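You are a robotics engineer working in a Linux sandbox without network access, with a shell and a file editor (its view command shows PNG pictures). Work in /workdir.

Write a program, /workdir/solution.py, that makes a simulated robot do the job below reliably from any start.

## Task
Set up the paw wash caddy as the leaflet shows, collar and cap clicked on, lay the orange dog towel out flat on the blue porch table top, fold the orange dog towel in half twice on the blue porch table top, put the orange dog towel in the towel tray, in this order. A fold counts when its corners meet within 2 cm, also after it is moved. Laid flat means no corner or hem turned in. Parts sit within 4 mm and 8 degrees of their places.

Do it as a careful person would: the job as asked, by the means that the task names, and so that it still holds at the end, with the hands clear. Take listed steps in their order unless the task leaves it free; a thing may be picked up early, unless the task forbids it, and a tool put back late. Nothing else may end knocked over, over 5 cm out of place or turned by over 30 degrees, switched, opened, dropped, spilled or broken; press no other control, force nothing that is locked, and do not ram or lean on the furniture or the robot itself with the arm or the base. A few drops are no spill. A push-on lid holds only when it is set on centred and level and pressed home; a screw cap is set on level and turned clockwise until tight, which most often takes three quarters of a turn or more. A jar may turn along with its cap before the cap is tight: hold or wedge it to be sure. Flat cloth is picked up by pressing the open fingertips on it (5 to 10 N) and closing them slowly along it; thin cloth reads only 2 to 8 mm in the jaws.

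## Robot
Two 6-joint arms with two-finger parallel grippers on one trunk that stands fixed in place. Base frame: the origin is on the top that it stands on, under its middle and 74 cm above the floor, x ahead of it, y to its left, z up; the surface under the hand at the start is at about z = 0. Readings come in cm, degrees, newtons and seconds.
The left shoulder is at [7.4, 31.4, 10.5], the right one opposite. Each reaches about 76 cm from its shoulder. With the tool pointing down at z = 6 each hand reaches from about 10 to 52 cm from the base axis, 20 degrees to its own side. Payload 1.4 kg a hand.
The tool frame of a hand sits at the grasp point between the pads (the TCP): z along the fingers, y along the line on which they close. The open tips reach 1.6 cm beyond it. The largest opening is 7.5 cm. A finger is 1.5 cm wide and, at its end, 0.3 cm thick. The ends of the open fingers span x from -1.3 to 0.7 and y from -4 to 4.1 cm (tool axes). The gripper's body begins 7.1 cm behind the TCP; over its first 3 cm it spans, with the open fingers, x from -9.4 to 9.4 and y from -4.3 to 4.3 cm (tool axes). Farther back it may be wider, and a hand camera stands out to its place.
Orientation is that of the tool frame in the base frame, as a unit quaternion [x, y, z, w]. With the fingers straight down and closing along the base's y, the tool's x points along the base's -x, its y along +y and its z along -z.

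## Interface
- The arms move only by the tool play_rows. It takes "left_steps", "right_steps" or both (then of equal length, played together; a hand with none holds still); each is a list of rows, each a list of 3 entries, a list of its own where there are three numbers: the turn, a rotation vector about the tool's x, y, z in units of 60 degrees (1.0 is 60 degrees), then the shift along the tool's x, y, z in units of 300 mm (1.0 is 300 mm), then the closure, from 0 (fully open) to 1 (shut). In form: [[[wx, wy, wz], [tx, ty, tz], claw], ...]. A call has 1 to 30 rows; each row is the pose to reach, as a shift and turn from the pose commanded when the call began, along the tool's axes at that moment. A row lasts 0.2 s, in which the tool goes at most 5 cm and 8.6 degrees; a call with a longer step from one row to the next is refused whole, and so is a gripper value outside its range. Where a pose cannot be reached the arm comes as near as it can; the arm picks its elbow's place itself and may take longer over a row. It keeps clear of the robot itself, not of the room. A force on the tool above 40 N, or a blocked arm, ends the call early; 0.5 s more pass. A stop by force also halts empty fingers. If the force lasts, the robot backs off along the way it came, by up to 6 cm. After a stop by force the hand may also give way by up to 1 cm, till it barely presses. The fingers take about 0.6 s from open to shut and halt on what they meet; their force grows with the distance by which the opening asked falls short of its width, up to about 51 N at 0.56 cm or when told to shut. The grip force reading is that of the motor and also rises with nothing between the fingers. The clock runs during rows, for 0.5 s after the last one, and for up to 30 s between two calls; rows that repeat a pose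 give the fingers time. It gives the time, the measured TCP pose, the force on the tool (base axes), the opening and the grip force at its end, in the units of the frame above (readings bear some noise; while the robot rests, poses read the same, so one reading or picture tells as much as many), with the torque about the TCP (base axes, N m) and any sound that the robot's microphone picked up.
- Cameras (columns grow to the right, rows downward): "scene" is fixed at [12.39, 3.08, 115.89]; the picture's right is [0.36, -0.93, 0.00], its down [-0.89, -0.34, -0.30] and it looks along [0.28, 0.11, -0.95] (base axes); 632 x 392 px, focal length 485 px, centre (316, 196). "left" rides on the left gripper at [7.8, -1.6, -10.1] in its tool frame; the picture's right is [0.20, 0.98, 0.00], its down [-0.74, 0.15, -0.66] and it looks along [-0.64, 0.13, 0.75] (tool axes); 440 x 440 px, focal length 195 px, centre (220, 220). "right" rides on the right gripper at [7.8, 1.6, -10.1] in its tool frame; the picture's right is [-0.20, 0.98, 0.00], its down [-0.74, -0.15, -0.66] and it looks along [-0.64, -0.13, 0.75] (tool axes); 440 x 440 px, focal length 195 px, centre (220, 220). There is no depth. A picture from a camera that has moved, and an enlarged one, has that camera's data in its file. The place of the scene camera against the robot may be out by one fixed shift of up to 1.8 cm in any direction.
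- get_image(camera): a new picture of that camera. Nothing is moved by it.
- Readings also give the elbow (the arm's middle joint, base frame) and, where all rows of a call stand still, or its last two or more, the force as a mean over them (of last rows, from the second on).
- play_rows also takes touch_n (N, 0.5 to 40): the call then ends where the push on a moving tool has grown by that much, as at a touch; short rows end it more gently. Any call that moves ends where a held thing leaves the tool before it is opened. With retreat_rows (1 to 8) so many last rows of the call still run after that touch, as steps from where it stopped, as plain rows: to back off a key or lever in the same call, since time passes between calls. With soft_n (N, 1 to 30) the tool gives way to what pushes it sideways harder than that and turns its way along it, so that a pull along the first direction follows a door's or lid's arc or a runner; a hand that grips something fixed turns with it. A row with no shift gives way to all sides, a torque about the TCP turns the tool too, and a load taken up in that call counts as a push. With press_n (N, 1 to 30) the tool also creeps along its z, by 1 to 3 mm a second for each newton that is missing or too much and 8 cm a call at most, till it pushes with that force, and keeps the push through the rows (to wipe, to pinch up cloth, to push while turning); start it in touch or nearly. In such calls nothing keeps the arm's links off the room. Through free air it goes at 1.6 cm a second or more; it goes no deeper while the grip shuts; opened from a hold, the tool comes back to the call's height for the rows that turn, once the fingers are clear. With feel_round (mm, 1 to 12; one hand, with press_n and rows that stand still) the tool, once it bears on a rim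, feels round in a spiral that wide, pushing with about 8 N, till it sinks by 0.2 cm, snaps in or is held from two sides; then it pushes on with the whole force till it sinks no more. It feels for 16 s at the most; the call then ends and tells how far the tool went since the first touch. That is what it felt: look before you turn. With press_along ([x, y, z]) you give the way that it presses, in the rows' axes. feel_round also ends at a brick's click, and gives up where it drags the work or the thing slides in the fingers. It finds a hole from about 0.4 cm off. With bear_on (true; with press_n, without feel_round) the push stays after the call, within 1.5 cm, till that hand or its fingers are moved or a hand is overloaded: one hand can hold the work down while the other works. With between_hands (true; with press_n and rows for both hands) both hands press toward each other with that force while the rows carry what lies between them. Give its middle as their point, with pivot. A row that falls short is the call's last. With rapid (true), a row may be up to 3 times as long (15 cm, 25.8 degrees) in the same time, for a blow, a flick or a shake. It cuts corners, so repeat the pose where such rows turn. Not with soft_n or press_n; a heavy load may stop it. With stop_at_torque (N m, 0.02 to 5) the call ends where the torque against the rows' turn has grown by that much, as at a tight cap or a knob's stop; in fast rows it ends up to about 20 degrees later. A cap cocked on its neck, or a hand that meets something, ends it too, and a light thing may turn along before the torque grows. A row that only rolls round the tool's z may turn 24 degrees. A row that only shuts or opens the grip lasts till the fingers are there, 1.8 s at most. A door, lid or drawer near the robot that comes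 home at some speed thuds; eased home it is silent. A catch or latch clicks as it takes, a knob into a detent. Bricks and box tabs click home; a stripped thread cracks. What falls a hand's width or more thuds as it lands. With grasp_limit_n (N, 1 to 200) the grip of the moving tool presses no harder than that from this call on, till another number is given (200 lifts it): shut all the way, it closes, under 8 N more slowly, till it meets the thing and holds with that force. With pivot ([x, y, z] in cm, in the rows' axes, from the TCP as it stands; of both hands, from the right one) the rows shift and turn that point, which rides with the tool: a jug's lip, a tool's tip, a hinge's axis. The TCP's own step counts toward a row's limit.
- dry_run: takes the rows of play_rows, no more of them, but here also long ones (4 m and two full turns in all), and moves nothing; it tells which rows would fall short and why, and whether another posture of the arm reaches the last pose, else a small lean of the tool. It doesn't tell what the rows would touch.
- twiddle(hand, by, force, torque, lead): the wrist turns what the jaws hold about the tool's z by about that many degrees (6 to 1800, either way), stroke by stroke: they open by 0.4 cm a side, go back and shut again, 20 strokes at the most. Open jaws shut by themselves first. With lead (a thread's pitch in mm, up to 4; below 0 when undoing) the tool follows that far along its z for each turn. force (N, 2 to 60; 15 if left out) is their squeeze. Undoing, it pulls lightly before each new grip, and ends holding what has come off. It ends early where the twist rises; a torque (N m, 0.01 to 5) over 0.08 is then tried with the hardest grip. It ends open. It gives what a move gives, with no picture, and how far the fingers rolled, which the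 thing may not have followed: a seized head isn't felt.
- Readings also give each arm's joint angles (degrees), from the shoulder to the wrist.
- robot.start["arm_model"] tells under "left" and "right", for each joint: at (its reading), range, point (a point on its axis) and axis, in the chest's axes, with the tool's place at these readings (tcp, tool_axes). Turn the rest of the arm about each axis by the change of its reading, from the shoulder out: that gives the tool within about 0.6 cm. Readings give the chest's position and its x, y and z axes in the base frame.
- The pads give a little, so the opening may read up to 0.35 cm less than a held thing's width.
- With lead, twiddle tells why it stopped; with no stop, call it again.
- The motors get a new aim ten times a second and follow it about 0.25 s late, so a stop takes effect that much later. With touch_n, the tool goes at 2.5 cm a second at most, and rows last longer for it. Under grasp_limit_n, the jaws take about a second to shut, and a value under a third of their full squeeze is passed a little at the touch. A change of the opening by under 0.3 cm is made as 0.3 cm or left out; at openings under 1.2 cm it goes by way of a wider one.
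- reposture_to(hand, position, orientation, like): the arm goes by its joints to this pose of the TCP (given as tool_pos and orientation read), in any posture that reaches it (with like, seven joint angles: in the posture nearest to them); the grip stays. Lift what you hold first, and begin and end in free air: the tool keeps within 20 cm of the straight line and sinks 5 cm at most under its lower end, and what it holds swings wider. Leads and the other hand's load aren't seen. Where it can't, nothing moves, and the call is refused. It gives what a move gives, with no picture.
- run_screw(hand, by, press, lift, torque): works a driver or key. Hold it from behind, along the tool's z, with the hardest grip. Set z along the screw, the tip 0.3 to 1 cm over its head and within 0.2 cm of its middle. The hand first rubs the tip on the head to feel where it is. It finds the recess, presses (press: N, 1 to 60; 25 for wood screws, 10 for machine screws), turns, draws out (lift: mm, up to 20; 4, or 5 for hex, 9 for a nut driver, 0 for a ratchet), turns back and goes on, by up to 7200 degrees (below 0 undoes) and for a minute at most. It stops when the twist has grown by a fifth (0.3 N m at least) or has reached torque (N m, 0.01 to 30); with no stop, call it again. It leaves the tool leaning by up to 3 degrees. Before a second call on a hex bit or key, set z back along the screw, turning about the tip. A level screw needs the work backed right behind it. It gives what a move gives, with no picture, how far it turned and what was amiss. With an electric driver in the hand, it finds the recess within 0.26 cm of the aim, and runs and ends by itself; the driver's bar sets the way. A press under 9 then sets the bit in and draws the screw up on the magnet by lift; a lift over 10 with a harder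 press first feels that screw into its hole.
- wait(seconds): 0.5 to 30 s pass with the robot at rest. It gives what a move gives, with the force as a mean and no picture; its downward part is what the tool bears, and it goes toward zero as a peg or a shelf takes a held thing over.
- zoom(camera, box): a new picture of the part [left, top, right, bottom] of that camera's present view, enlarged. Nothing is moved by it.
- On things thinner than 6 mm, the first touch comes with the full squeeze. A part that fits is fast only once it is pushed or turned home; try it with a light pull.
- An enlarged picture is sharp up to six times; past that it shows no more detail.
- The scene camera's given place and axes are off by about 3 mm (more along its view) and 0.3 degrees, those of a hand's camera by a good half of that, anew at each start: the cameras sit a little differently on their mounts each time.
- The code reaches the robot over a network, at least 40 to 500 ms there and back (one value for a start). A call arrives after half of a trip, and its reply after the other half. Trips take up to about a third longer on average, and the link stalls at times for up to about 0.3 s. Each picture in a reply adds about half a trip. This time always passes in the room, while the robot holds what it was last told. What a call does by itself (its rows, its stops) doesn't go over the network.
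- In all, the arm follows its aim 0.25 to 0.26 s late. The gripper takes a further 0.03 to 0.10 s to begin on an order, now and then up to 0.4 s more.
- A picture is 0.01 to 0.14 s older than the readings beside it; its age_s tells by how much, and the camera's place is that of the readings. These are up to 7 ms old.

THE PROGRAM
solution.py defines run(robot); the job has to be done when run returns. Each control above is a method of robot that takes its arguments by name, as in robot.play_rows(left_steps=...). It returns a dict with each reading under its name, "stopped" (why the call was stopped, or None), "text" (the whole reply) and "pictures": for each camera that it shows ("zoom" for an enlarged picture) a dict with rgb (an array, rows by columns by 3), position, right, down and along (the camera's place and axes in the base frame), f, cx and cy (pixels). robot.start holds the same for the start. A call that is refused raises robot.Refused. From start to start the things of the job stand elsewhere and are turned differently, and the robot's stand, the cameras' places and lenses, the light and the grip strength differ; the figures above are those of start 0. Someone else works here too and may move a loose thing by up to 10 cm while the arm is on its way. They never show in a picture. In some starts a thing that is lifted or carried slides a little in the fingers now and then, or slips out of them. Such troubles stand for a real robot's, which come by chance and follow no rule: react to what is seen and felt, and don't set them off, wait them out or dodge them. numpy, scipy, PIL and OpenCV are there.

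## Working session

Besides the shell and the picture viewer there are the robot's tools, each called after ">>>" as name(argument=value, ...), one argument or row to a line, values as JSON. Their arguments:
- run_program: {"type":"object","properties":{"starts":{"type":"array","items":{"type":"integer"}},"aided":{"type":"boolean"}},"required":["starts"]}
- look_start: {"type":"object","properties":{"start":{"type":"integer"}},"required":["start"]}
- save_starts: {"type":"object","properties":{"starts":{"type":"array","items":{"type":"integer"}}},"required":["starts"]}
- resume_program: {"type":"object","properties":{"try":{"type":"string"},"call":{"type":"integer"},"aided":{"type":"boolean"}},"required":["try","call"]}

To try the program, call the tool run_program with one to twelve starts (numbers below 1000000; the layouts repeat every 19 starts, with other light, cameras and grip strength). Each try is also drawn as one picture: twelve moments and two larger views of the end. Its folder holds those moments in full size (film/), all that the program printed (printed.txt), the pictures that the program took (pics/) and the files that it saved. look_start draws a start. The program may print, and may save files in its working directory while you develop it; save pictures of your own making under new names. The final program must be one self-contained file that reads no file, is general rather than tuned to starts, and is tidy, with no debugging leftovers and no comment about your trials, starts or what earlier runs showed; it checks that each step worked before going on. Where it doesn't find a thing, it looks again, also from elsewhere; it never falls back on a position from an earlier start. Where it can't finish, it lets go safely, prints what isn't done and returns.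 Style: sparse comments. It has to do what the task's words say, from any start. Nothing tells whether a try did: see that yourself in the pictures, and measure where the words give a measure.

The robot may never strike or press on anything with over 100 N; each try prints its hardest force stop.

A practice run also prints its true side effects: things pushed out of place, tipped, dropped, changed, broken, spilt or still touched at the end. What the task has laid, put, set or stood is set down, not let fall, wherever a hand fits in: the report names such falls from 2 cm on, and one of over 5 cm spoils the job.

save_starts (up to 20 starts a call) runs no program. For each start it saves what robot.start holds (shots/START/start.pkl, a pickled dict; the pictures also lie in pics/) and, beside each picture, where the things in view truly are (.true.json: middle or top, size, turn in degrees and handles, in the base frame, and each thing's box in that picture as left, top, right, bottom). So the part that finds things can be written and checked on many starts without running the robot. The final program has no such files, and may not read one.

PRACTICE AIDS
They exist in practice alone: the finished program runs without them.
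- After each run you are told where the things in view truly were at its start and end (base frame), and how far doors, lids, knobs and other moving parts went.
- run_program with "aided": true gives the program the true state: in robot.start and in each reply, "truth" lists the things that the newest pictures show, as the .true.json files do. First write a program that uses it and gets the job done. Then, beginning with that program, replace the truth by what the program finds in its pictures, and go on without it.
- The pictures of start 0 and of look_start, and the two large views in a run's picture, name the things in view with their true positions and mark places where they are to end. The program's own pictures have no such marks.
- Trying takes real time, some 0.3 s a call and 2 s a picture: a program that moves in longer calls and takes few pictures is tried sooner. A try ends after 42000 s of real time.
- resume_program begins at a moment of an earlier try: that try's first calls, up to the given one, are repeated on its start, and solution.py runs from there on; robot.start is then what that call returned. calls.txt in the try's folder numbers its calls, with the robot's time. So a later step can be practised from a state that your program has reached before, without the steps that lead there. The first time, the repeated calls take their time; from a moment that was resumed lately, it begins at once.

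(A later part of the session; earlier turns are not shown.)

```bash
cd /workdir && cat tools/cv6.py; cat tools/rv.py; cat lab/b3.py
```

```text
import sys; sys.path.insert(0,'/workdir/tools')
from rv import *
import multiprocessing as mp, os
cv2.setNumThreads(1)
PX, HALF, N = 25, 4.0, 48; ANG=np.arange(N)*2*np.pi/N
def facing(view,c,inward):
    z=unit(c-view.eye); x=unit(np.cross(z,UP+0.3*toward(inward)*(z[2]<-0.95))); R=np.c_[x,np.cross(z,x),z]
    n=int(2*HALF*PX); new=View(None,frame(view.eye,R),PX*np.linalg.norm(c-view.eye),(n/2,n/2))
    uv=view.project(view.eye+new.ray(np.dstack(np.meshgrid(np.arange(n),np.arange(n))))*10)
    new.rgb=sample(cv2.GaussianBlur(np.float32(view.rgb),(0,0),0.25*view.f/new.f),uv)
    new.valid=view.inside(uv,2)
    return new
def edges(v,P):
    l=np.log(v.rgb+P['dark'])
    L=np.dstack([l[...,0],P['g']*l[...,1:].mean(2),P['ch']*(l[...,0]-l[...,1:].mean(2))])
    gx,gy=(ndimage.gaussian_filter(L,(P['s'],P['s'],0),order=o) for o in ((0,1,0),(1,0,0)))
    J=((gx+1j*gy)**2).sum(2); m=np.sqrt(np.abs(J))+1e-6; phi=np.angle(J)/2
    uv=np.dstack(np.meshgrid(*[np.arange(len(m))]*2)); n=np.dstack([np.cos(phi),np.sin(phi)])
    side=(sample(m,uv+P['r']*n)+sample(m,uv-P['r']*n))/2
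    top=m>=np.maximum(sample(m,uv+n),sample(m,uv-n))
    e=ramp(m-side,P['lo'],P['lo']+P['hi'])*top*ramp(side/m,P['sh'],P['sh']-0.15)
    red=cv2.dilate(np.float32(ramp(cv2.GaussianBlur(l[...,0]-l[...,1],(0,0),1.5),0.25,0.45)),np.ones((5,5)))
    return np.float32(e*red*v.valid),np.float32(phi+np.pi/2)
def shift(M,d):
    return cv2.warpAffine(M,np.float32([[1,0,-d[0]],[0,1,-d[1]]]),M.shape[::-1])
def seg(theta,lo,hi):
    r=int(max(abs(lo),abs(hi))+2); y,x=np.mgrid[-r:r+1,-r:r+1]
    t,n=x*np.cos(theta)+y*np.sin(theta), y*np.cos(theta)-x*np.sin(theta)
    k=ramp(t,lo-0.5,lo+0.5)*ramp(t,hi+0.5,hi-0.5)*ramp(np.abs(n),1,0)
    return np.float32(k/k.sum())
def response(v,c,inward,P):
    e,phi=edges(v,P); on=e>0; O=[]
    for t in ANG[:N//2]:
        o=0*e; o[on]=e[on]*np.exp(-(wrap(phi[on]-t,np.pi)/P['da'])**2); O.append(cv2.dilate(o,np.ones((3,3))))
    O=O*2
    H=np.array([cv2.filter2D(o,-1,seg(t,P['l0']*PX,P['len']*PX)) for o,t in zip(O,ANG)])
    H=H-P['kap']*np.roll(H,N//2,0)
    out=[]
    for lean in ([0] if P['lean']<0.05 else [0,1,-1]):
        nrm=unit(UP+lean*P['lean']*toward(inward))
        up=v.project(c+P['h']*nrm)-v.project(c); h=np.linalg.norm(up); hems=[]
        for s in (1,-1):
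            ways=np.array([toward(inward+45*s+a)+(b-lean*P['lean']*0.7)*UP for a in np.linspace(-P['yaw'],P['yaw'],9) for b in np.linspace(-P['sl'],P['sl'],11)])
            d=v.project(c+0.5*ways)-v.project(c); ks=np.unique(np.rint(np.arctan2(d[:,1],d[:,0])/ANG[1]).astype(int)%N)
            vis=ramp(unit(v.eye-c)@-toward(inward-45*s),P['v0'],P['v0']+0.25)*(h>2.2)*P['bot']
            hems.append(np.max([(shift(H[k],up)+vis*shift(H[k],-up))/(1+vis) for k in ks],0))
        A,B=np.maximum(hems,0)
        if h>2.2:
            Vv=[]; k0=int(round(np.arctan2(-up[1],-up[0])/ANG[1]))
            for k in range(k0-int(P['nv']),k0+int(P['nv'])+1):
                t=ANG[k]; b=cv2.filter2D(O[k],-1,seg(t,-h/2,h/2)); w=1.8*h*np.array([np.cos(t),np.sin(t)])
                Vv.append(cv2.filter2D(O[k],-1,seg(t,P['vi']-h,h-P['vi']))-P['vk']*(shift(b,w)+shift(b,-w))/2)
            Vv=np.maximum(np.max(Vv,0),0)
        else: Vv=np.minimum(A,B)
        q=P['q']; out.append(((A+0.02)**q+(B+0.02)**q+P['wv']*(Vv+P['vb'])**q)**(1/q)/(2+P['wv'])**(1/q)-P['lp']*abs(lean))
    return np.max(out,0)
def disk(r):
    r=int(round(r)); return cv2.getStructuringElement(cv2.MORPH_ELLIPSE,(2*r+1,2*r+1))
def pick(views,maps,sh,X,r,n,P):
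    M=[cv2.GaussianBlur(cv2.dilate(m,disk(r)),(0,0),max(1,r/2)) for m in maps]
    U=np.array([v.project(X)+s for v,s in zip(views,sh)])
    vals=np.array([sample(m,u) for m,u in zip(M,U)])
    S=vals.mean(0); keep=S>0.04*S.max(); X,U,vals=X[keep],U[:,keep],vals[:,keep]; found=[];score=[]
    for k in range(n):
        S=vals.mean(0); j=S.argmax(); found.append(X[j]); score.append(S[j])
        vals=vals*ramp(np.linalg.norm(U-U[:,j,None],axis=2),r+P['ex'],r+P['ex']+4)*(np.linalg.norm(X-X[j],axis=1)>0.42)
    return np.array(found),np.array(score)**(1/P['pow'])
def space(c,step=0.1):
    return np.stack(np.meshgrid(*[np.arange(-3.0,3.1,step)]*2,np.arange(-1.8,2.2,step)),-1).reshape(-1,3)+c
def vote(views,maps,c,n,P,sh=None):
    maps=[np.float32(np.maximum(m-P['base'],0)**P['pow']) for m in maps]
    if sh is None:
        sh=np.zeros((len(views),2)); D=grid((-36,36),(-36,36),1)[:,:2]
        prior=(1+(D**2).sum(1)/P['sig']**2)**-P['tail']
        for r in (8,5,3,2):
            F,s=pick(views,maps,sh,space(c,0.2 if r>3 else 0.12),r,n,P)
            for i,(v,m) in enumerate(zip(views,maps)):
                m=cv2.GaussianBlur(cv2.dilate(m**(1/P['pow']),disk(r/2)),(0,0),1.5)
                sh[i]=D[((s@sample(m,v.project(F)[:,None]+D))*prior).argmax()]
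    return *pick(views,maps,sh,space(c),P['rf'],n+2,P),sh
P=dict(dark=10,g=0.5,ch=0.7,s=1.0,r=2.2,lo=0.005,hi=0.012,sh=0.8,da=0.25,l0=0.07,len=0.7,kap=0.7,sl=0.6,yaw=20,bot=1.0,vk=0.5,h=0.225,v0=0.1,nv=3,vi=1.2,
       q=0.4,wv=1,vb=0.03,lean=0,lp=0.03,base=0.25,pow=1.5,ex=2,rf=2,sig=6,tail=0.2)
from cv4 import align, show
def one(a):
    d,P,sh=a; c=d['c']
    return vote(d['F'],[response(v,c,d['inward'],P) for v in d['F']],c,len(d['K']),P,sh)
def data(*kinds):
    D=sum((load(k) for k in kinds),[])
    for d in D: d['F']=[facing(v,d['c'],d['inward']) for v in d['V']]; del d['V'],d['views']
    return D
if __name__=='__main__':
    if os.path.exists('/tmp/P.pkl'): P.update(pickle.load(open('/tmp/P.pkl','rb')))
    D=data(*sys.argv[1:])
    with mp.Pool() as p: res=p.map(one,[(d,P,None) for d in D])
    for d,r in zip(D,res): print(show(d,r),np.abs(r[2]).max())
    pickle.dump({d['name']:r for d,r in zip(D,res)},open('/tmp/sh.pkl','wb'))
import sys, glob, pickle, numpy as np, cv2
sys.path.insert(0,'/workdir/tools')
from sol import *
def load(kind):
    out=[]
    for f in sorted(glob.glob('/workdir/runs/1[4-9][0-9]_*/d*_round_%s.pkl'%kind)):
        d=pickle.load(open(f,'rb')); d['name']=f.split('/')[-2][-3:]+'/'+f.split('/')[-1][1:5]; d['kind']=f.split('round_')[1][:-4]
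        d['V']=[View(cv2.imdecode(v[2],1),v[3],v[4],v[5]) for v in d['views']]
        d['ae']=[(v[0],v[1]) for v in d['views']]
        C=d['C']
        if 'half' in d['kind']:
            k=np.argsort(np.linalg.norm(C[:,:2]-d['c'][:2],axis=1))[:2]; C=C[k]
        d['K']=C[np.argsort(C[:,2])]
        d['max']=np.linalg.norm(C[:,None,:2]-C[:,:2],axis=2).max()
        out.append(d)
    return out
if __name__=='__main__':
    D=load(sys.argv[1]); 
    for i,d in enumerate(D): print(i,d['name'],round(d['max'],2),d['ae'],d['K'][:,2])
    rows=[]
    for i in map(int,sys.argv[2:]):
        d=D[i]; row=[]
        for ae,v in list(zip(d['ae'],d['V'])):
            if ae[0] in (-90,90) and len(d['V'])>6 or ae[0] in (22,-22) and len(d['V'])>6: continue
            m=v.project(d['K'].mean(0)); r=3.6*v.f/np.linalg.norm(d['K'].mean(0)-v.eye)
            im=cv2.getRectSubPix(v.rgb,(int(2*r),int(2*r)),tuple(map(float,m)))
            im=cv2.resize(im,(250,250),interpolation=cv2.INTER_CUBIC)[::-1,::-1,::-1].copy()
            cv2.putText(im,'%d %s %.1f'%(i,ae,d['max']),(2,12),0,0.45,(0,255,255),1)
            row.append(im)
        rows.append(np.hstack((row+[0*row[0]]*7)[:7]))
    if rows: cv2.imwrite('/workdir/v/a.png',np.vstack(rows))
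LIMIT, SEED, CYCLES = 5200, 3, 99


class TimeUp(BaseException):
    pass


def draw(rng):
    global SHIFT, SKEW, BACK, OVER, TRAY_TILT, COMB, TRAIL
    U = lambda a, b: round(float(rng.uniform(a, b)), 2)
    P = dict(shl=U(0.8, 1.1), shr=U(0.45, 0.7), o0=U(0.6, 1.3), o1=U(0.5, 1.0), d4=U(5.3, 6.1), tt=U(8, 24), comb=int(rng.random() < 0.8))
    SHIFT, OVER, TRAY_TILT, COMB = (P['shl'], P['shr']), (P['o0'], P['o1']), P['tt'], P['comb']
    SCOOPS[4] = SCOOPS[4]._replace(depth=P['d4'], span=P['d4'] + 1.15)
    return P


def view_from(w, arm, c, az, el, dist):
    eye = c - dist * (np.cos(np.radians(el)) * toward(az) - np.sin(np.radians(el)) * UP)
    tries = sorted((abs(a) + 2 * abs(b), a, b) for a in range(-50, 51, 10) for b in (0, -8, 8, -16, -24))
    for _, a, b in tries:
        R = hand_pose(eye, az + a, 86 - el + b)[:3, :3]
        T = frame(eye - R @ arm.lens()[:3, 3], R)
        view = w.cameras[arm.side].at(T @ arm.lens())
        if not view.inside(view.project(c), 50) or (c - eye) @ view.T[:3, 2] < 3:
            continue
        q = arm.ik(T, margin=5)
        if q is not None and w.clear(arm, [q], None, ['towel']) > 1.5 and w.ground_room(arm, q) > 4.5 and not hidden(view, c + grid((-2, 2), (-2, 2), 2), w.hand(arm, q)).any():
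            return q, a, b


def all_round(w, arm, c, inward, name):
    C, views = np.array(truth('dog towel')['own_corners']), []
    plan = [(0, 85, 20), (0, 55, 16)] + [(d, 33, 14) for d in (-90, -68, -45, -22, 0, 22, 45, 68, 90)]
    try:
        for d, el, dist in plan:
            az = inward + d if el < 80 else arm.bearing(c)
            got = view_from(w, arm, c, az, el, dist)
            if got:
                w.travel(arm, got[0], 0, ignore=['towel'])
                v = w.look(arm, c, 6)
                views.append((d, el, cv2.imencode('.png', v.rgb)[1], v.T, v.f, v.c))
        w.look_down_on(arm, c)
    except Failed as why:
        dbg('no view', why)
    dbg('views', name, [v[:2] for v in views], 'moved', np.abs(np.array(truth('dog towel')['own_corners']) - C).max().round(1))
    dbg_save('round_' + name, dict(views=views, c=c, inward=inward, C=np.array(truth('dog towel')['own_corners']), table=w.tables.get(arm.side), tray=w.place('tray')))


def spread_of(pairs=None):
    c = np.array(truth('dog towel')['own_corners'])[:, :2]
    d = np.linalg.norm(c[:, None] - c, axis=2)
    return d.max() if pairs is None else np.sort(d, 1)[:, 1].max()


class Lab(Folder):
    def see_towel(self, layers=1, area=TOWEL_AREA):
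        if layers == 1 and _time.time() - _STATE['t0'] > LIMIT:
            raise TimeUp
        return super().see_towel(layers, area)


def cycle(w, P, rng):
    dbg('PARAMS0', P)
    sheet = w.spread()
    dbg('PARAMS', P); dbg_state(w, 'flat'); dbg_keep(w, 'flat')
    aims = w.fold_across(sheet.corners())
    sheet = w.see_towel(2); dbg_state(w, 'half'); dbg_keep(w, 'half'); dbg('verdict', w.is_true(sheet, aims, 2, 0))
    dbg('AIMS', np.array(aims).round(2).tolist())
    if sheet.corners() is None:
        return
    if rng.random() < 0.5 or CYCLES == 1:
        u, v = w.axes(sheet.corners())
        for arm, p in zip(w.arms, sheet.corners()[1:3]):
            all_round(w, arm, p + 0.7 * UP, heading(-u - arm.out * v), 'half_' + arm.side)
            w.park([arm], TOWEL_AREA)
    if spread_of(2) > 3.3:
        return
    aims = w.step(w.fold_along, sheet, 2)
    sheet = w.see_towel(4); dbg_state(w, 'quarter'); dbg_keep(w, 'quarter'); dbg('verdict', w.is_true(sheet, aims, 4, 0))
    dbg('AIMS', np.array(aims).round(2).tolist())
    if sheet.corners() is None:
        return
    u, v = w.axes(sheet.corners())
    all_round(w, w.right, sheet.corners()[2] + 1.3 * UP, heading(v - u), 'quarter')
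    if spread_of() > 3.3:
        return
    w.step(w.stow, sheet, 4)
    sheet = w.see_towel(4, TRAY_AREA); dbg_state(w, 'tray'); dbg_keep(w, 'tray')
    C = sheet.corners()
    C = sheet.box() if C is None else C
    dbg('in tray', C[:, :2].round(1).tolist(), sheet.area)
    u, v = w.axes(C)
    all_round(w, w.right, C[3] + 1.7 * UP, heading(u + v), 'tray')


def run(robot):
    resumed = robot.start['time'] > 1
    w = dbg_auto(robot, Lab) if resumed else Lab(robot)
    rng = np.random.default_rng(int(abs(np.sum(w.cameras['scene'].eye)) * 1000) + SEED)
    try:
        if not resumed:
            w.ready_left(); w.assemble(); w.ready_right(); dbg_keep(w, 'both'); w.choose_place()
        for k in range(CYCLES):
            P = draw(rng)
            if CYCLES == 1:
                globals()['COMB'] = 1
            try:
                cycle(w, P, rng)
            except Failed as why:
                dbg('FAILED cycle', why)
    except TimeUp:
        dbg('time up')
    except Exception:
        import traceback; dbg('STOPPED', traceback.format_exc()); print('stopped')
    give_up(w)
```

```bash
cd /workdir && cat src/a_geom.py src/b_arm.py
```

```text
"""Sets up the paw wash caddy, then spreads and folds the dog towel and puts it in its tray."""
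import collections
import copy
import itertools

import cv2
import numpy as np
from scipy import ndimage
from scipy.optimize import least_squares
from scipy.spatial.transform import Rotation

UP = np.array([0.0, 0.0, 1.0])


class Failed(Exception):
    pass


def vec(*v):
    return np.array(v, float)


def unit(v):
    return v / (np.linalg.norm(v, axis=-1, keepdims=True) + 1e-12)


def turn(w):
    """Rotation matrix of a rotation vector (radians)."""
    return cv2.Rodrigues(np.asarray(w, float))[0]


def about(axis, deg):
    return turn(unit(axis) * np.radians(deg))


def turn_of(R):
    return Rotation.from_matrix(R).as_rotvec()


def frame(p, R):
    T = np.eye(4)
    T[:3, :3], T[:3, 3] = R, p
    return T


def upright(p):
    return frame(p, np.eye(3))


def twist(x):
    return frame(x[:3], turn(x[3:6]))


def inv(T):
    return frame(-T[:3, :3].T @ T[:3, 3], T[:3, :3].T)


def apply(T, X):
    return np.asarray(X, float) @ T[:3, :3].T + T[:3, 3]


def shifted(T, d):
    return frame(T[:3, 3] + d, T[:3, :3])


def blend(A, B, t):
    R = turn(t * turn_of(B[:3, :3] @ A[:3, :3].T)) @ A[:3, :3]
    return frame(A[:3, 3] + t * (B[:3, 3] - A[:3, 3]), R)


def gap(A, B):
    """Distance (cm) and angle (degrees) between two poses."""
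    return np.linalg.norm(A[:3, 3] - B[:3, 3]), np.degrees(np.linalg.norm(turn_of(A[:3, :3].T @ B[:3, :3])))


def heading(v):
    return np.degrees(np.arctan2(v[1], v[0]))


def toward(deg):
    return vec(np.cos(np.radians(deg)), np.sin(np.radians(deg)), 0)


def wrap(deg, period=360):
    return (deg + period / 2) % period - period / 2


def hand_pose(p, yaw, pitch, roll=0.0):
    """Fingers down, leaning by pitch toward the heading yaw, then rolled about themselves."""
    y, t, r = np.radians([yaw, pitch, roll])
    return frame(p, turn([0, 0, y]) @ turn([0, -t, 0]) @ np.diag([-1.0, 1, -1]) @ turn([0, 0, r]))


def tip_pose(p, R):
    """The hand's pose, turned by R, that has its fingertips over p and their lowest corners at its height."""
    return frame(p - R @ vec(-0.3, 0, 1.6) + 0.8 * abs(R[2, 0]) * UP, R)


class View:
    """A picture with its camera; T maps camera axes (right, down, along) to the room."""

    def __init__(self, rgb, T, f, c):
        self.rgb, self.T, self.f, self.c = rgb, T, f, np.asarray(c, float)

    @classmethod
    def of(cls, pic):
        R = Rotation.from_matrix(np.array([pic['right'], pic['down'], pic['along']], float).T).as_matrix()
        return cls(np.asarray(pic['rgb']), frame(pic['position'], R), pic['f'], (pic['cx'] - 0.5, pic['cy'] - 0.5))

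    def at(self, T):
        return View(self.rgb, T, self.f, self.c)

    @property
    def eye(self):
        return self.T[:3, 3]

    def project(self, X):
        d = (np.asarray(X, float) - self.eye) @ self.T[:3, :3]
        return self.c + self.f * d[..., :2] / np.maximum(d[..., 2:], 0.1)

    def ray(self, uv):
        d = (np.asarray(uv, float) - self.c) / self.f
        return np.concatenate([d, np.ones_like(d[..., :1])], -1) @ self.T[:3, :3].T

    def on_plane(self, uv, z):
        d = self.ray(uv)
        return self.eye + d * ((z - self.eye[2]) / np.minimum(d[..., 2:], -1e-3))

    def inside(self, uv, margin=1.0):
        h, w = self.rgb.shape[:2]
        return ((uv[..., 0] > margin) & (uv[..., 0] < w - 1 - margin)
                & (uv[..., 1] > margin) & (uv[..., 1] < h - 1 - margin))


def sample(img, uv):
    """Bilinear look-up of img at an array of (column, row) points."""
    flat = np.asarray(uv, np.float32).reshape(-1, 2)
    n = len(flat)
    grid = np.zeros((n // 1000 + 1, 1000, 2), np.float32)
    grid.reshape(-1, 2)[:n] = np.clip(flat, -1e4, 1e4)
    out = cv2.remap(img, grid, None, cv2.INTER_LINEAR, borderMode=cv2.BORDER_REPLICATE)
    return out.reshape((-1,) + img.shape[2:])[:n].reshape(np.shape(uv)[:-1] + img.shape[2:])
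JOINTS = [0, 1, 3, 4, 5, 6]
DRAG = vec(0.18, 1.0, 0.7, 0.7, 0.5, 0.45)
STIFFNESS = np.radians([80, 80, 80, 10, 10, 10])
RUN_UP = vec(0.5, 0.9, 0.9, 1.0, 0.9, 1.0)
OPEN = 7.5
DEG6 = vec(1, 1, 1, *np.radians([1, 1, 1]))


class Arm:
    """Kinematics and state of one arm. `errors` holds base shift, joint offsets and camera shift."""

    def __init__(self, side, start):
        self.side = side
        self.out = 1 if side == 'left' else -1
        m = start['arm_model'][side]
        chest = np.array(start['chest position'], float)
        self.zero = np.array(m['at'], float)[JOINTS]
        self.range = np.array(m['range'], float)[JOINTS]
        self.points = np.array(m['point'], float)[JOINTS] + chest
        self.axes = unit(np.array(m['axis'], float)[JOINTS])
        self.tool = frame(m['tcp'] + chest, Rotation.from_matrix(np.array(m['tool_axes']).T).as_matrix())
        self.base = self.points[0] * [1, 1, 0]
        self.errors = np.zeros(18)
        self.claw = 0.0
        self.lag = np.array([-DRAG, DRAG])
        self.update(start)
        self.aim = self.q.copy()
        self.synced = False
        self.mount = inv(self.read) @ View.of(start['pictures'][side]).T

    def update(self, reply):
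        s = self.side
        self.read = frame(reply[s + '_tool_pos'], Rotation.from_quat(reply[s + '_orientation']).as_matrix())
        rounded = np.array(reply[s + '_joint angles'], float)[JOINTS]
        exact = self.solve(self.read, rounded)
        self.q = rounded if exact is None else (rounded + exact) / 2
        self.force = np.array(reply[s + '_contact_force'], float)
        self.opening = reply[s + '_opening']

    def chain(self, q):
        R, t, points, axes = np.eye(3), np.zeros(3), [], []
        for point, axis, a in zip(self.points, self.axes, np.radians(q - self.zero)):
            points.append(R @ point + t)
            axes.append(R @ axis)
            Q = turn(axis * a)
            R, t = R @ Q, R @ (point - Q @ point) + t
        return frame(t, R) @ self.tool, np.array(points), np.array(axes)

    def solve(self, T, q):
        q = np.array(q, float)
        for _ in range(20):
            now, points, axes = self.chain(q)
            e = np.r_[T[:3, 3] - now[:3, 3], 20 * turn_of(T[:3, :3] @ now[:3, :3].T)]
            if np.abs(e).max() < 2e-3:
                return q
            J = np.vstack([np.cross(axes, now[:3, 3] - points).T, 20 * axes.T])
            step = np.linalg.solve(J.T @ J + 0.05 * np.eye(6), J.T @ e)
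            q += np.degrees(step * min(1, 0.5 / np.abs(step).max()))
        return None

    def stand(self, errors):
        return frame(self.base, np.eye(3)) @ twist(errors[:6] * DEG6) @ frame(-self.base, np.eye(3))

    def pose(self, q=None, errors=None):
        """Where the tool truly is at these readings."""
        errors = self.errors if errors is None else errors
        return self.stand(errors) @ self.chain((self.q if q is None else q) + errors[6:12])[0]

    def lens(self, errors=None):
        return self.mount @ twist((self.errors if errors is None else errors)[12:] * DEG6)

    def camera(self, q=None, errors=None):
        return self.pose(q, errors) @ self.lens(errors)

    def ik(self, T, near=None, margin=3.5):
        """Readings at which the tool truly has this pose, or None."""
        if near is None:
            bearing = heading(T[:3, 3] - self.base)
            near = vec(self.axes[0, 2] * bearing, 30, 85, 45, 90, 0)
            for roll in (0, 70, -70):
                q = self.ik(T, near + [0, 0, 0, 0, 0, roll], margin)
                if q is not None:
                    return q
            return None
        q = self.solve(inv(self.stand(self.errors)) @ T, near + self.errors[6:12])
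        if q is None:
            return None
        q -= self.errors[6:12]
        return q if (q > self.range[:, 0] + margin).all() and (q < self.range[:, 1] - margin).all() else None

    def trail(self, way):
        """How far each joint stays behind its aim when it moves this way (1 or -1)."""
        return np.where(way > 0, self.lag[1], self.lag[0])

    def learn(self, way):
        """Takes the present lag as that of the joints that have just come this way (0: unknown)."""
        lag = np.clip(self.aim - self.q, -2.5 * DRAG - 0.3, 2.5 * DRAG + 0.3)
        change = np.where(way == 0, 0, lag - self.trail(way))
        self.lag = self.lag + change * np.where([way < 0, way > 0], 1.0, 0.5)
        middle = self.lag.mean(0)
        half = np.clip((self.lag[1] - self.lag[0]) / 2, 0.6 * DRAG, 1.6 * DRAG)
        middle = np.where(way == 0, middle, lag - way * half)
        self.lag = np.array([middle - half, middle + half])

    def jacobian(self, q, point):
        """Shift (cm) and turn (degrees) of a point of the room that rides with the tool, per degree."""
        _, points, axes = self.chain(q + self.errors[6:12])
        stand = self.stand(self.errors)
        axes = axes @ stand[:3, :3].T
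        return np.vstack([np.radians(1) * np.cross(axes, point - apply(stand, points)).T, axes.T])

    def strain(self, q, point, force):
        """How far the aim has to lie beyond q for the tool to exert this force at that point."""
        return self.jacobian(q, point)[:3].T @ force / np.radians(100) / STIFFNESS

    def bearing(self, p):
        return heading(p - self.base)

    def links(self, q=None):
        """Balls (centres, radii) that wrap the arm up to the wrist."""
        P = apply(self.stand(self.errors), self.chain((self.q if q is None else q) + self.errors[6:12])[1])
        P[0, 2] = 0
        balls = [(a + t * (b - a), r) for a, b, r in zip(P[:-1], P[1:], (5, 5, 6, 4.5, 4.5))
                 for t in np.linspace(0, 1, int(np.linalg.norm(b - a) / 3) + 2)]
        return np.array([c for c, _ in balls]), np.array([r for _, r in balls], float)


def hand_shape(opening):
    """Balls (centres in tool axes, radii) that wrap the fingers and the gripper's body."""
    balls = []
    for z in np.arange(1.2, -6.1, -0.8):
        thick = np.interp(-z, [-1.6, 5.5], [0.2, 1.15])
        heel = np.interp(-z, [-1.6, 2.5, 4, 5.2], [-1.1, -5, -6.5, -9.4])
        for x in np.linspace(0.5 - thick, heel + thick, int((0.5 - heel) / 1.2) + 2):
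            balls += [(x, s * (opening / 2 + thick), z, thick + 0.15) for s in (1, -1)]
    balls += [(x, y, -7.4, 1.4) for x in np.linspace(-8.2, -0.6, 5) for y in np.linspace(-4, 4, 5)]
    balls += [(-4.4, 0, z, 3.3) for z in (-10, -13, -16)]
    balls = np.array(balls)
    return balls[:, :3], balls[:, 3]


def hand_balls(arm, opening):
    centres, radii = hand_shape(opening)
    eye = arm.mount[:3, 3] - 1.1 * arm.mount[:3, 2]
    rod = [eye + t * (vec(-2, 0, -12) - eye) for t in (0, 0.25, 0.45, 0.65, 0.85)]
    return np.vstack([centres, rod]), np.r_[radii, 1.9, 1, 1, 1, 1]


class Body:
    """Both arms, moved through rows that are worked out in joint angles."""

    def __init__(self, robot):
        self.robot = robot
        self.left, self.right = Arm('left', robot.start), Arm('right', robot.start)
        self.arms = (self.left, self.right)
        self.heard = ''

    def call(self, name, **args):
        try:
            reply = getattr(self.robot, name)(**args)
        except self.robot.Refused as why:
            raise Failed(f'{name} was refused: {why}')
        for arm in self.arms:
            if arm.side + '_tool_pos' in reply:
                arm.update(reply)
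        self.heard += str(reply.get('heard', ''))
        dbg_call(self, name, args, reply)  #DBG
        return reply

    def sync(self, arm):
        """After a stop the commanded pose is unknown: command one outright."""
        aim = np.clip(arm.aim, arm.range[:, 0] + 2, arm.range[:, 1] - 2)
        T = arm.chain(aim)[0]
        try:
            self.call('reposture_to', hand=arm.side, position=T[:3, 3].tolist(),
                      orientation=Rotation.from_matrix(T[:3, :3]).as_quat().tolist(),
                      like=np.insert(arm.q, 2, 0).tolist())
        except Failed as why:
            dbg('no sync', why)  #DBG
            return
        arm.aim, arm.synced = aim, True

    def play(self, paths, claws=None, **options):
        """paths: {arm: joint angles, one set a row}. Returns the last reply; ends at a stop."""
        n = max(len(p) for p in paths.values())
        claws = {arm: np.atleast_1d((claws or {}).get(arm, arm.claw)) for arm in paths}
        for first in range(0, n, 30):
            args = dict(options)
            for arm, path in paths.items():
                part, shut = ([rows[min(k, len(rows) - 1)] for k in range(first, min(n, first + 30))]
                              for rows in (path, claws[arm]))
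                back = inv(arm.chain(arm.aim)[0])
                steps = [back @ arm.chain(q)[0] for q in part]
                args[arm.side + '_steps'] = [[(np.degrees(turn_of(D[:3, :3])) / 60).tolist(),
                                              (D[:3, 3] / 30).tolist(), float(c)] for D, c in zip(steps, shut)]
                arm.aim, arm.claw = np.array(part[-1]), shut[-1]
            reply = self.call('play_rows', **args)
            short = any('out of reach' in key for key in reply)
            if reply['stopped'] or short or 'press_n' in options:
                for arm in paths:
                    arm.aim, arm.synced = arm.q.copy(), False
                reply['stopped'] = reply['stopped'] or (short and 'out of reach') or None
                break
        return reply

    @staticmethod
    def split(arm, stops, speed):
        """Rows through these joint angles, at most `speed` cm each."""
        rows, last = [], arm.aim
        for q in stops:
            far, angle = gap(arm.chain(last)[0], arm.chain(q)[0])
            swing = np.abs(q - last).max()
            n = int(max(far / speed, angle / min(6.0, 3 * speed), swing / min(5.0, 3 * speed))) + 1
            rows += [last + (q - last) * k / n for k in range(1, n + 1)]
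            last = q
        return rows

    @staticmethod
    def line(arm, poses, step=2.0, begin=None):
        """Joint angles along straight lines through true poses."""
        q = arm.q if begin is None else begin
        last, out = arm.pose(q), []
        for T in poses:
            far, angle = gap(last, T)
            n = int(max(far / step, angle / 6)) + 1
            for k in range(1, n + 1):
                q = arm.ik(blend(last, T, k / n), q, margin=2.5 if k == n else 0.5)
                if q is None:
                    raise Failed(f'the {arm.side} hand cannot reach {np.round(T[:3, 3])}')
                out.append(q)
            last = T
        return out

    @staticmethod
    def lead(arm, path):
        """Adds to a path what each joint needs to overcome its friction."""
        out, last, ahead = [], arm.q, np.clip(arm.aim - arm.q, *arm.lag)
        for q in path:
            ahead = np.clip(ahead + 12 * DRAG * (q - last), *arm.lag)
            out.append(np.clip(q + ahead, arm.range[:, 0] + 1.2, arm.range[:, 1] - 1.2))
            last = q
        return out

    def follow(self, arm, path, speed=3.0, claw=None, **options):
        rows = self.split(arm, self.lead(arm, path), speed)
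        return self.play({arm: rows}, None if claw is None else {arm: claw}, **options)

    def move(self, arm, *poses, speed=3.0, claw=None, **options):
        return self.follow(arm, self.line(arm, poses, 0.8 * speed), speed, claw, **options)

    def arrive(self, arm, T, away):
        """Backs off toward `away` and comes to T in one run of every joint, so that their lag repeats."""
        back, goal = self.line(arm, [shifted(T, away), T], 99)[-2:]
        way = np.where(goal >= back, 1, -1)
        back = goal - way * np.maximum(np.abs(goal - back), RUN_UP)
        aims = [back + arm.trail(np.where(way * (back - arm.q) < 0, -way, way)), back + arm.trail(way), goal + arm.trail(way)]
        rows = self.split(arm, aims[:1], 1.5) + aims[:1] + [aims[1] + t * (aims[2] - aims[1]) for t in (0.25, 0.5, 0.75, 1, 1, 1)]
        reply = self.play({arm: rows})
        if not reply['stopped']:
            arm.learn(way)
        return reply

    def grip(self, arm, width, rows=3, **options):
        return self.play({arm: [arm.aim] * rows}, {arm: float(np.clip(1 - width / OPEN, 0, 1))}, **options)
```

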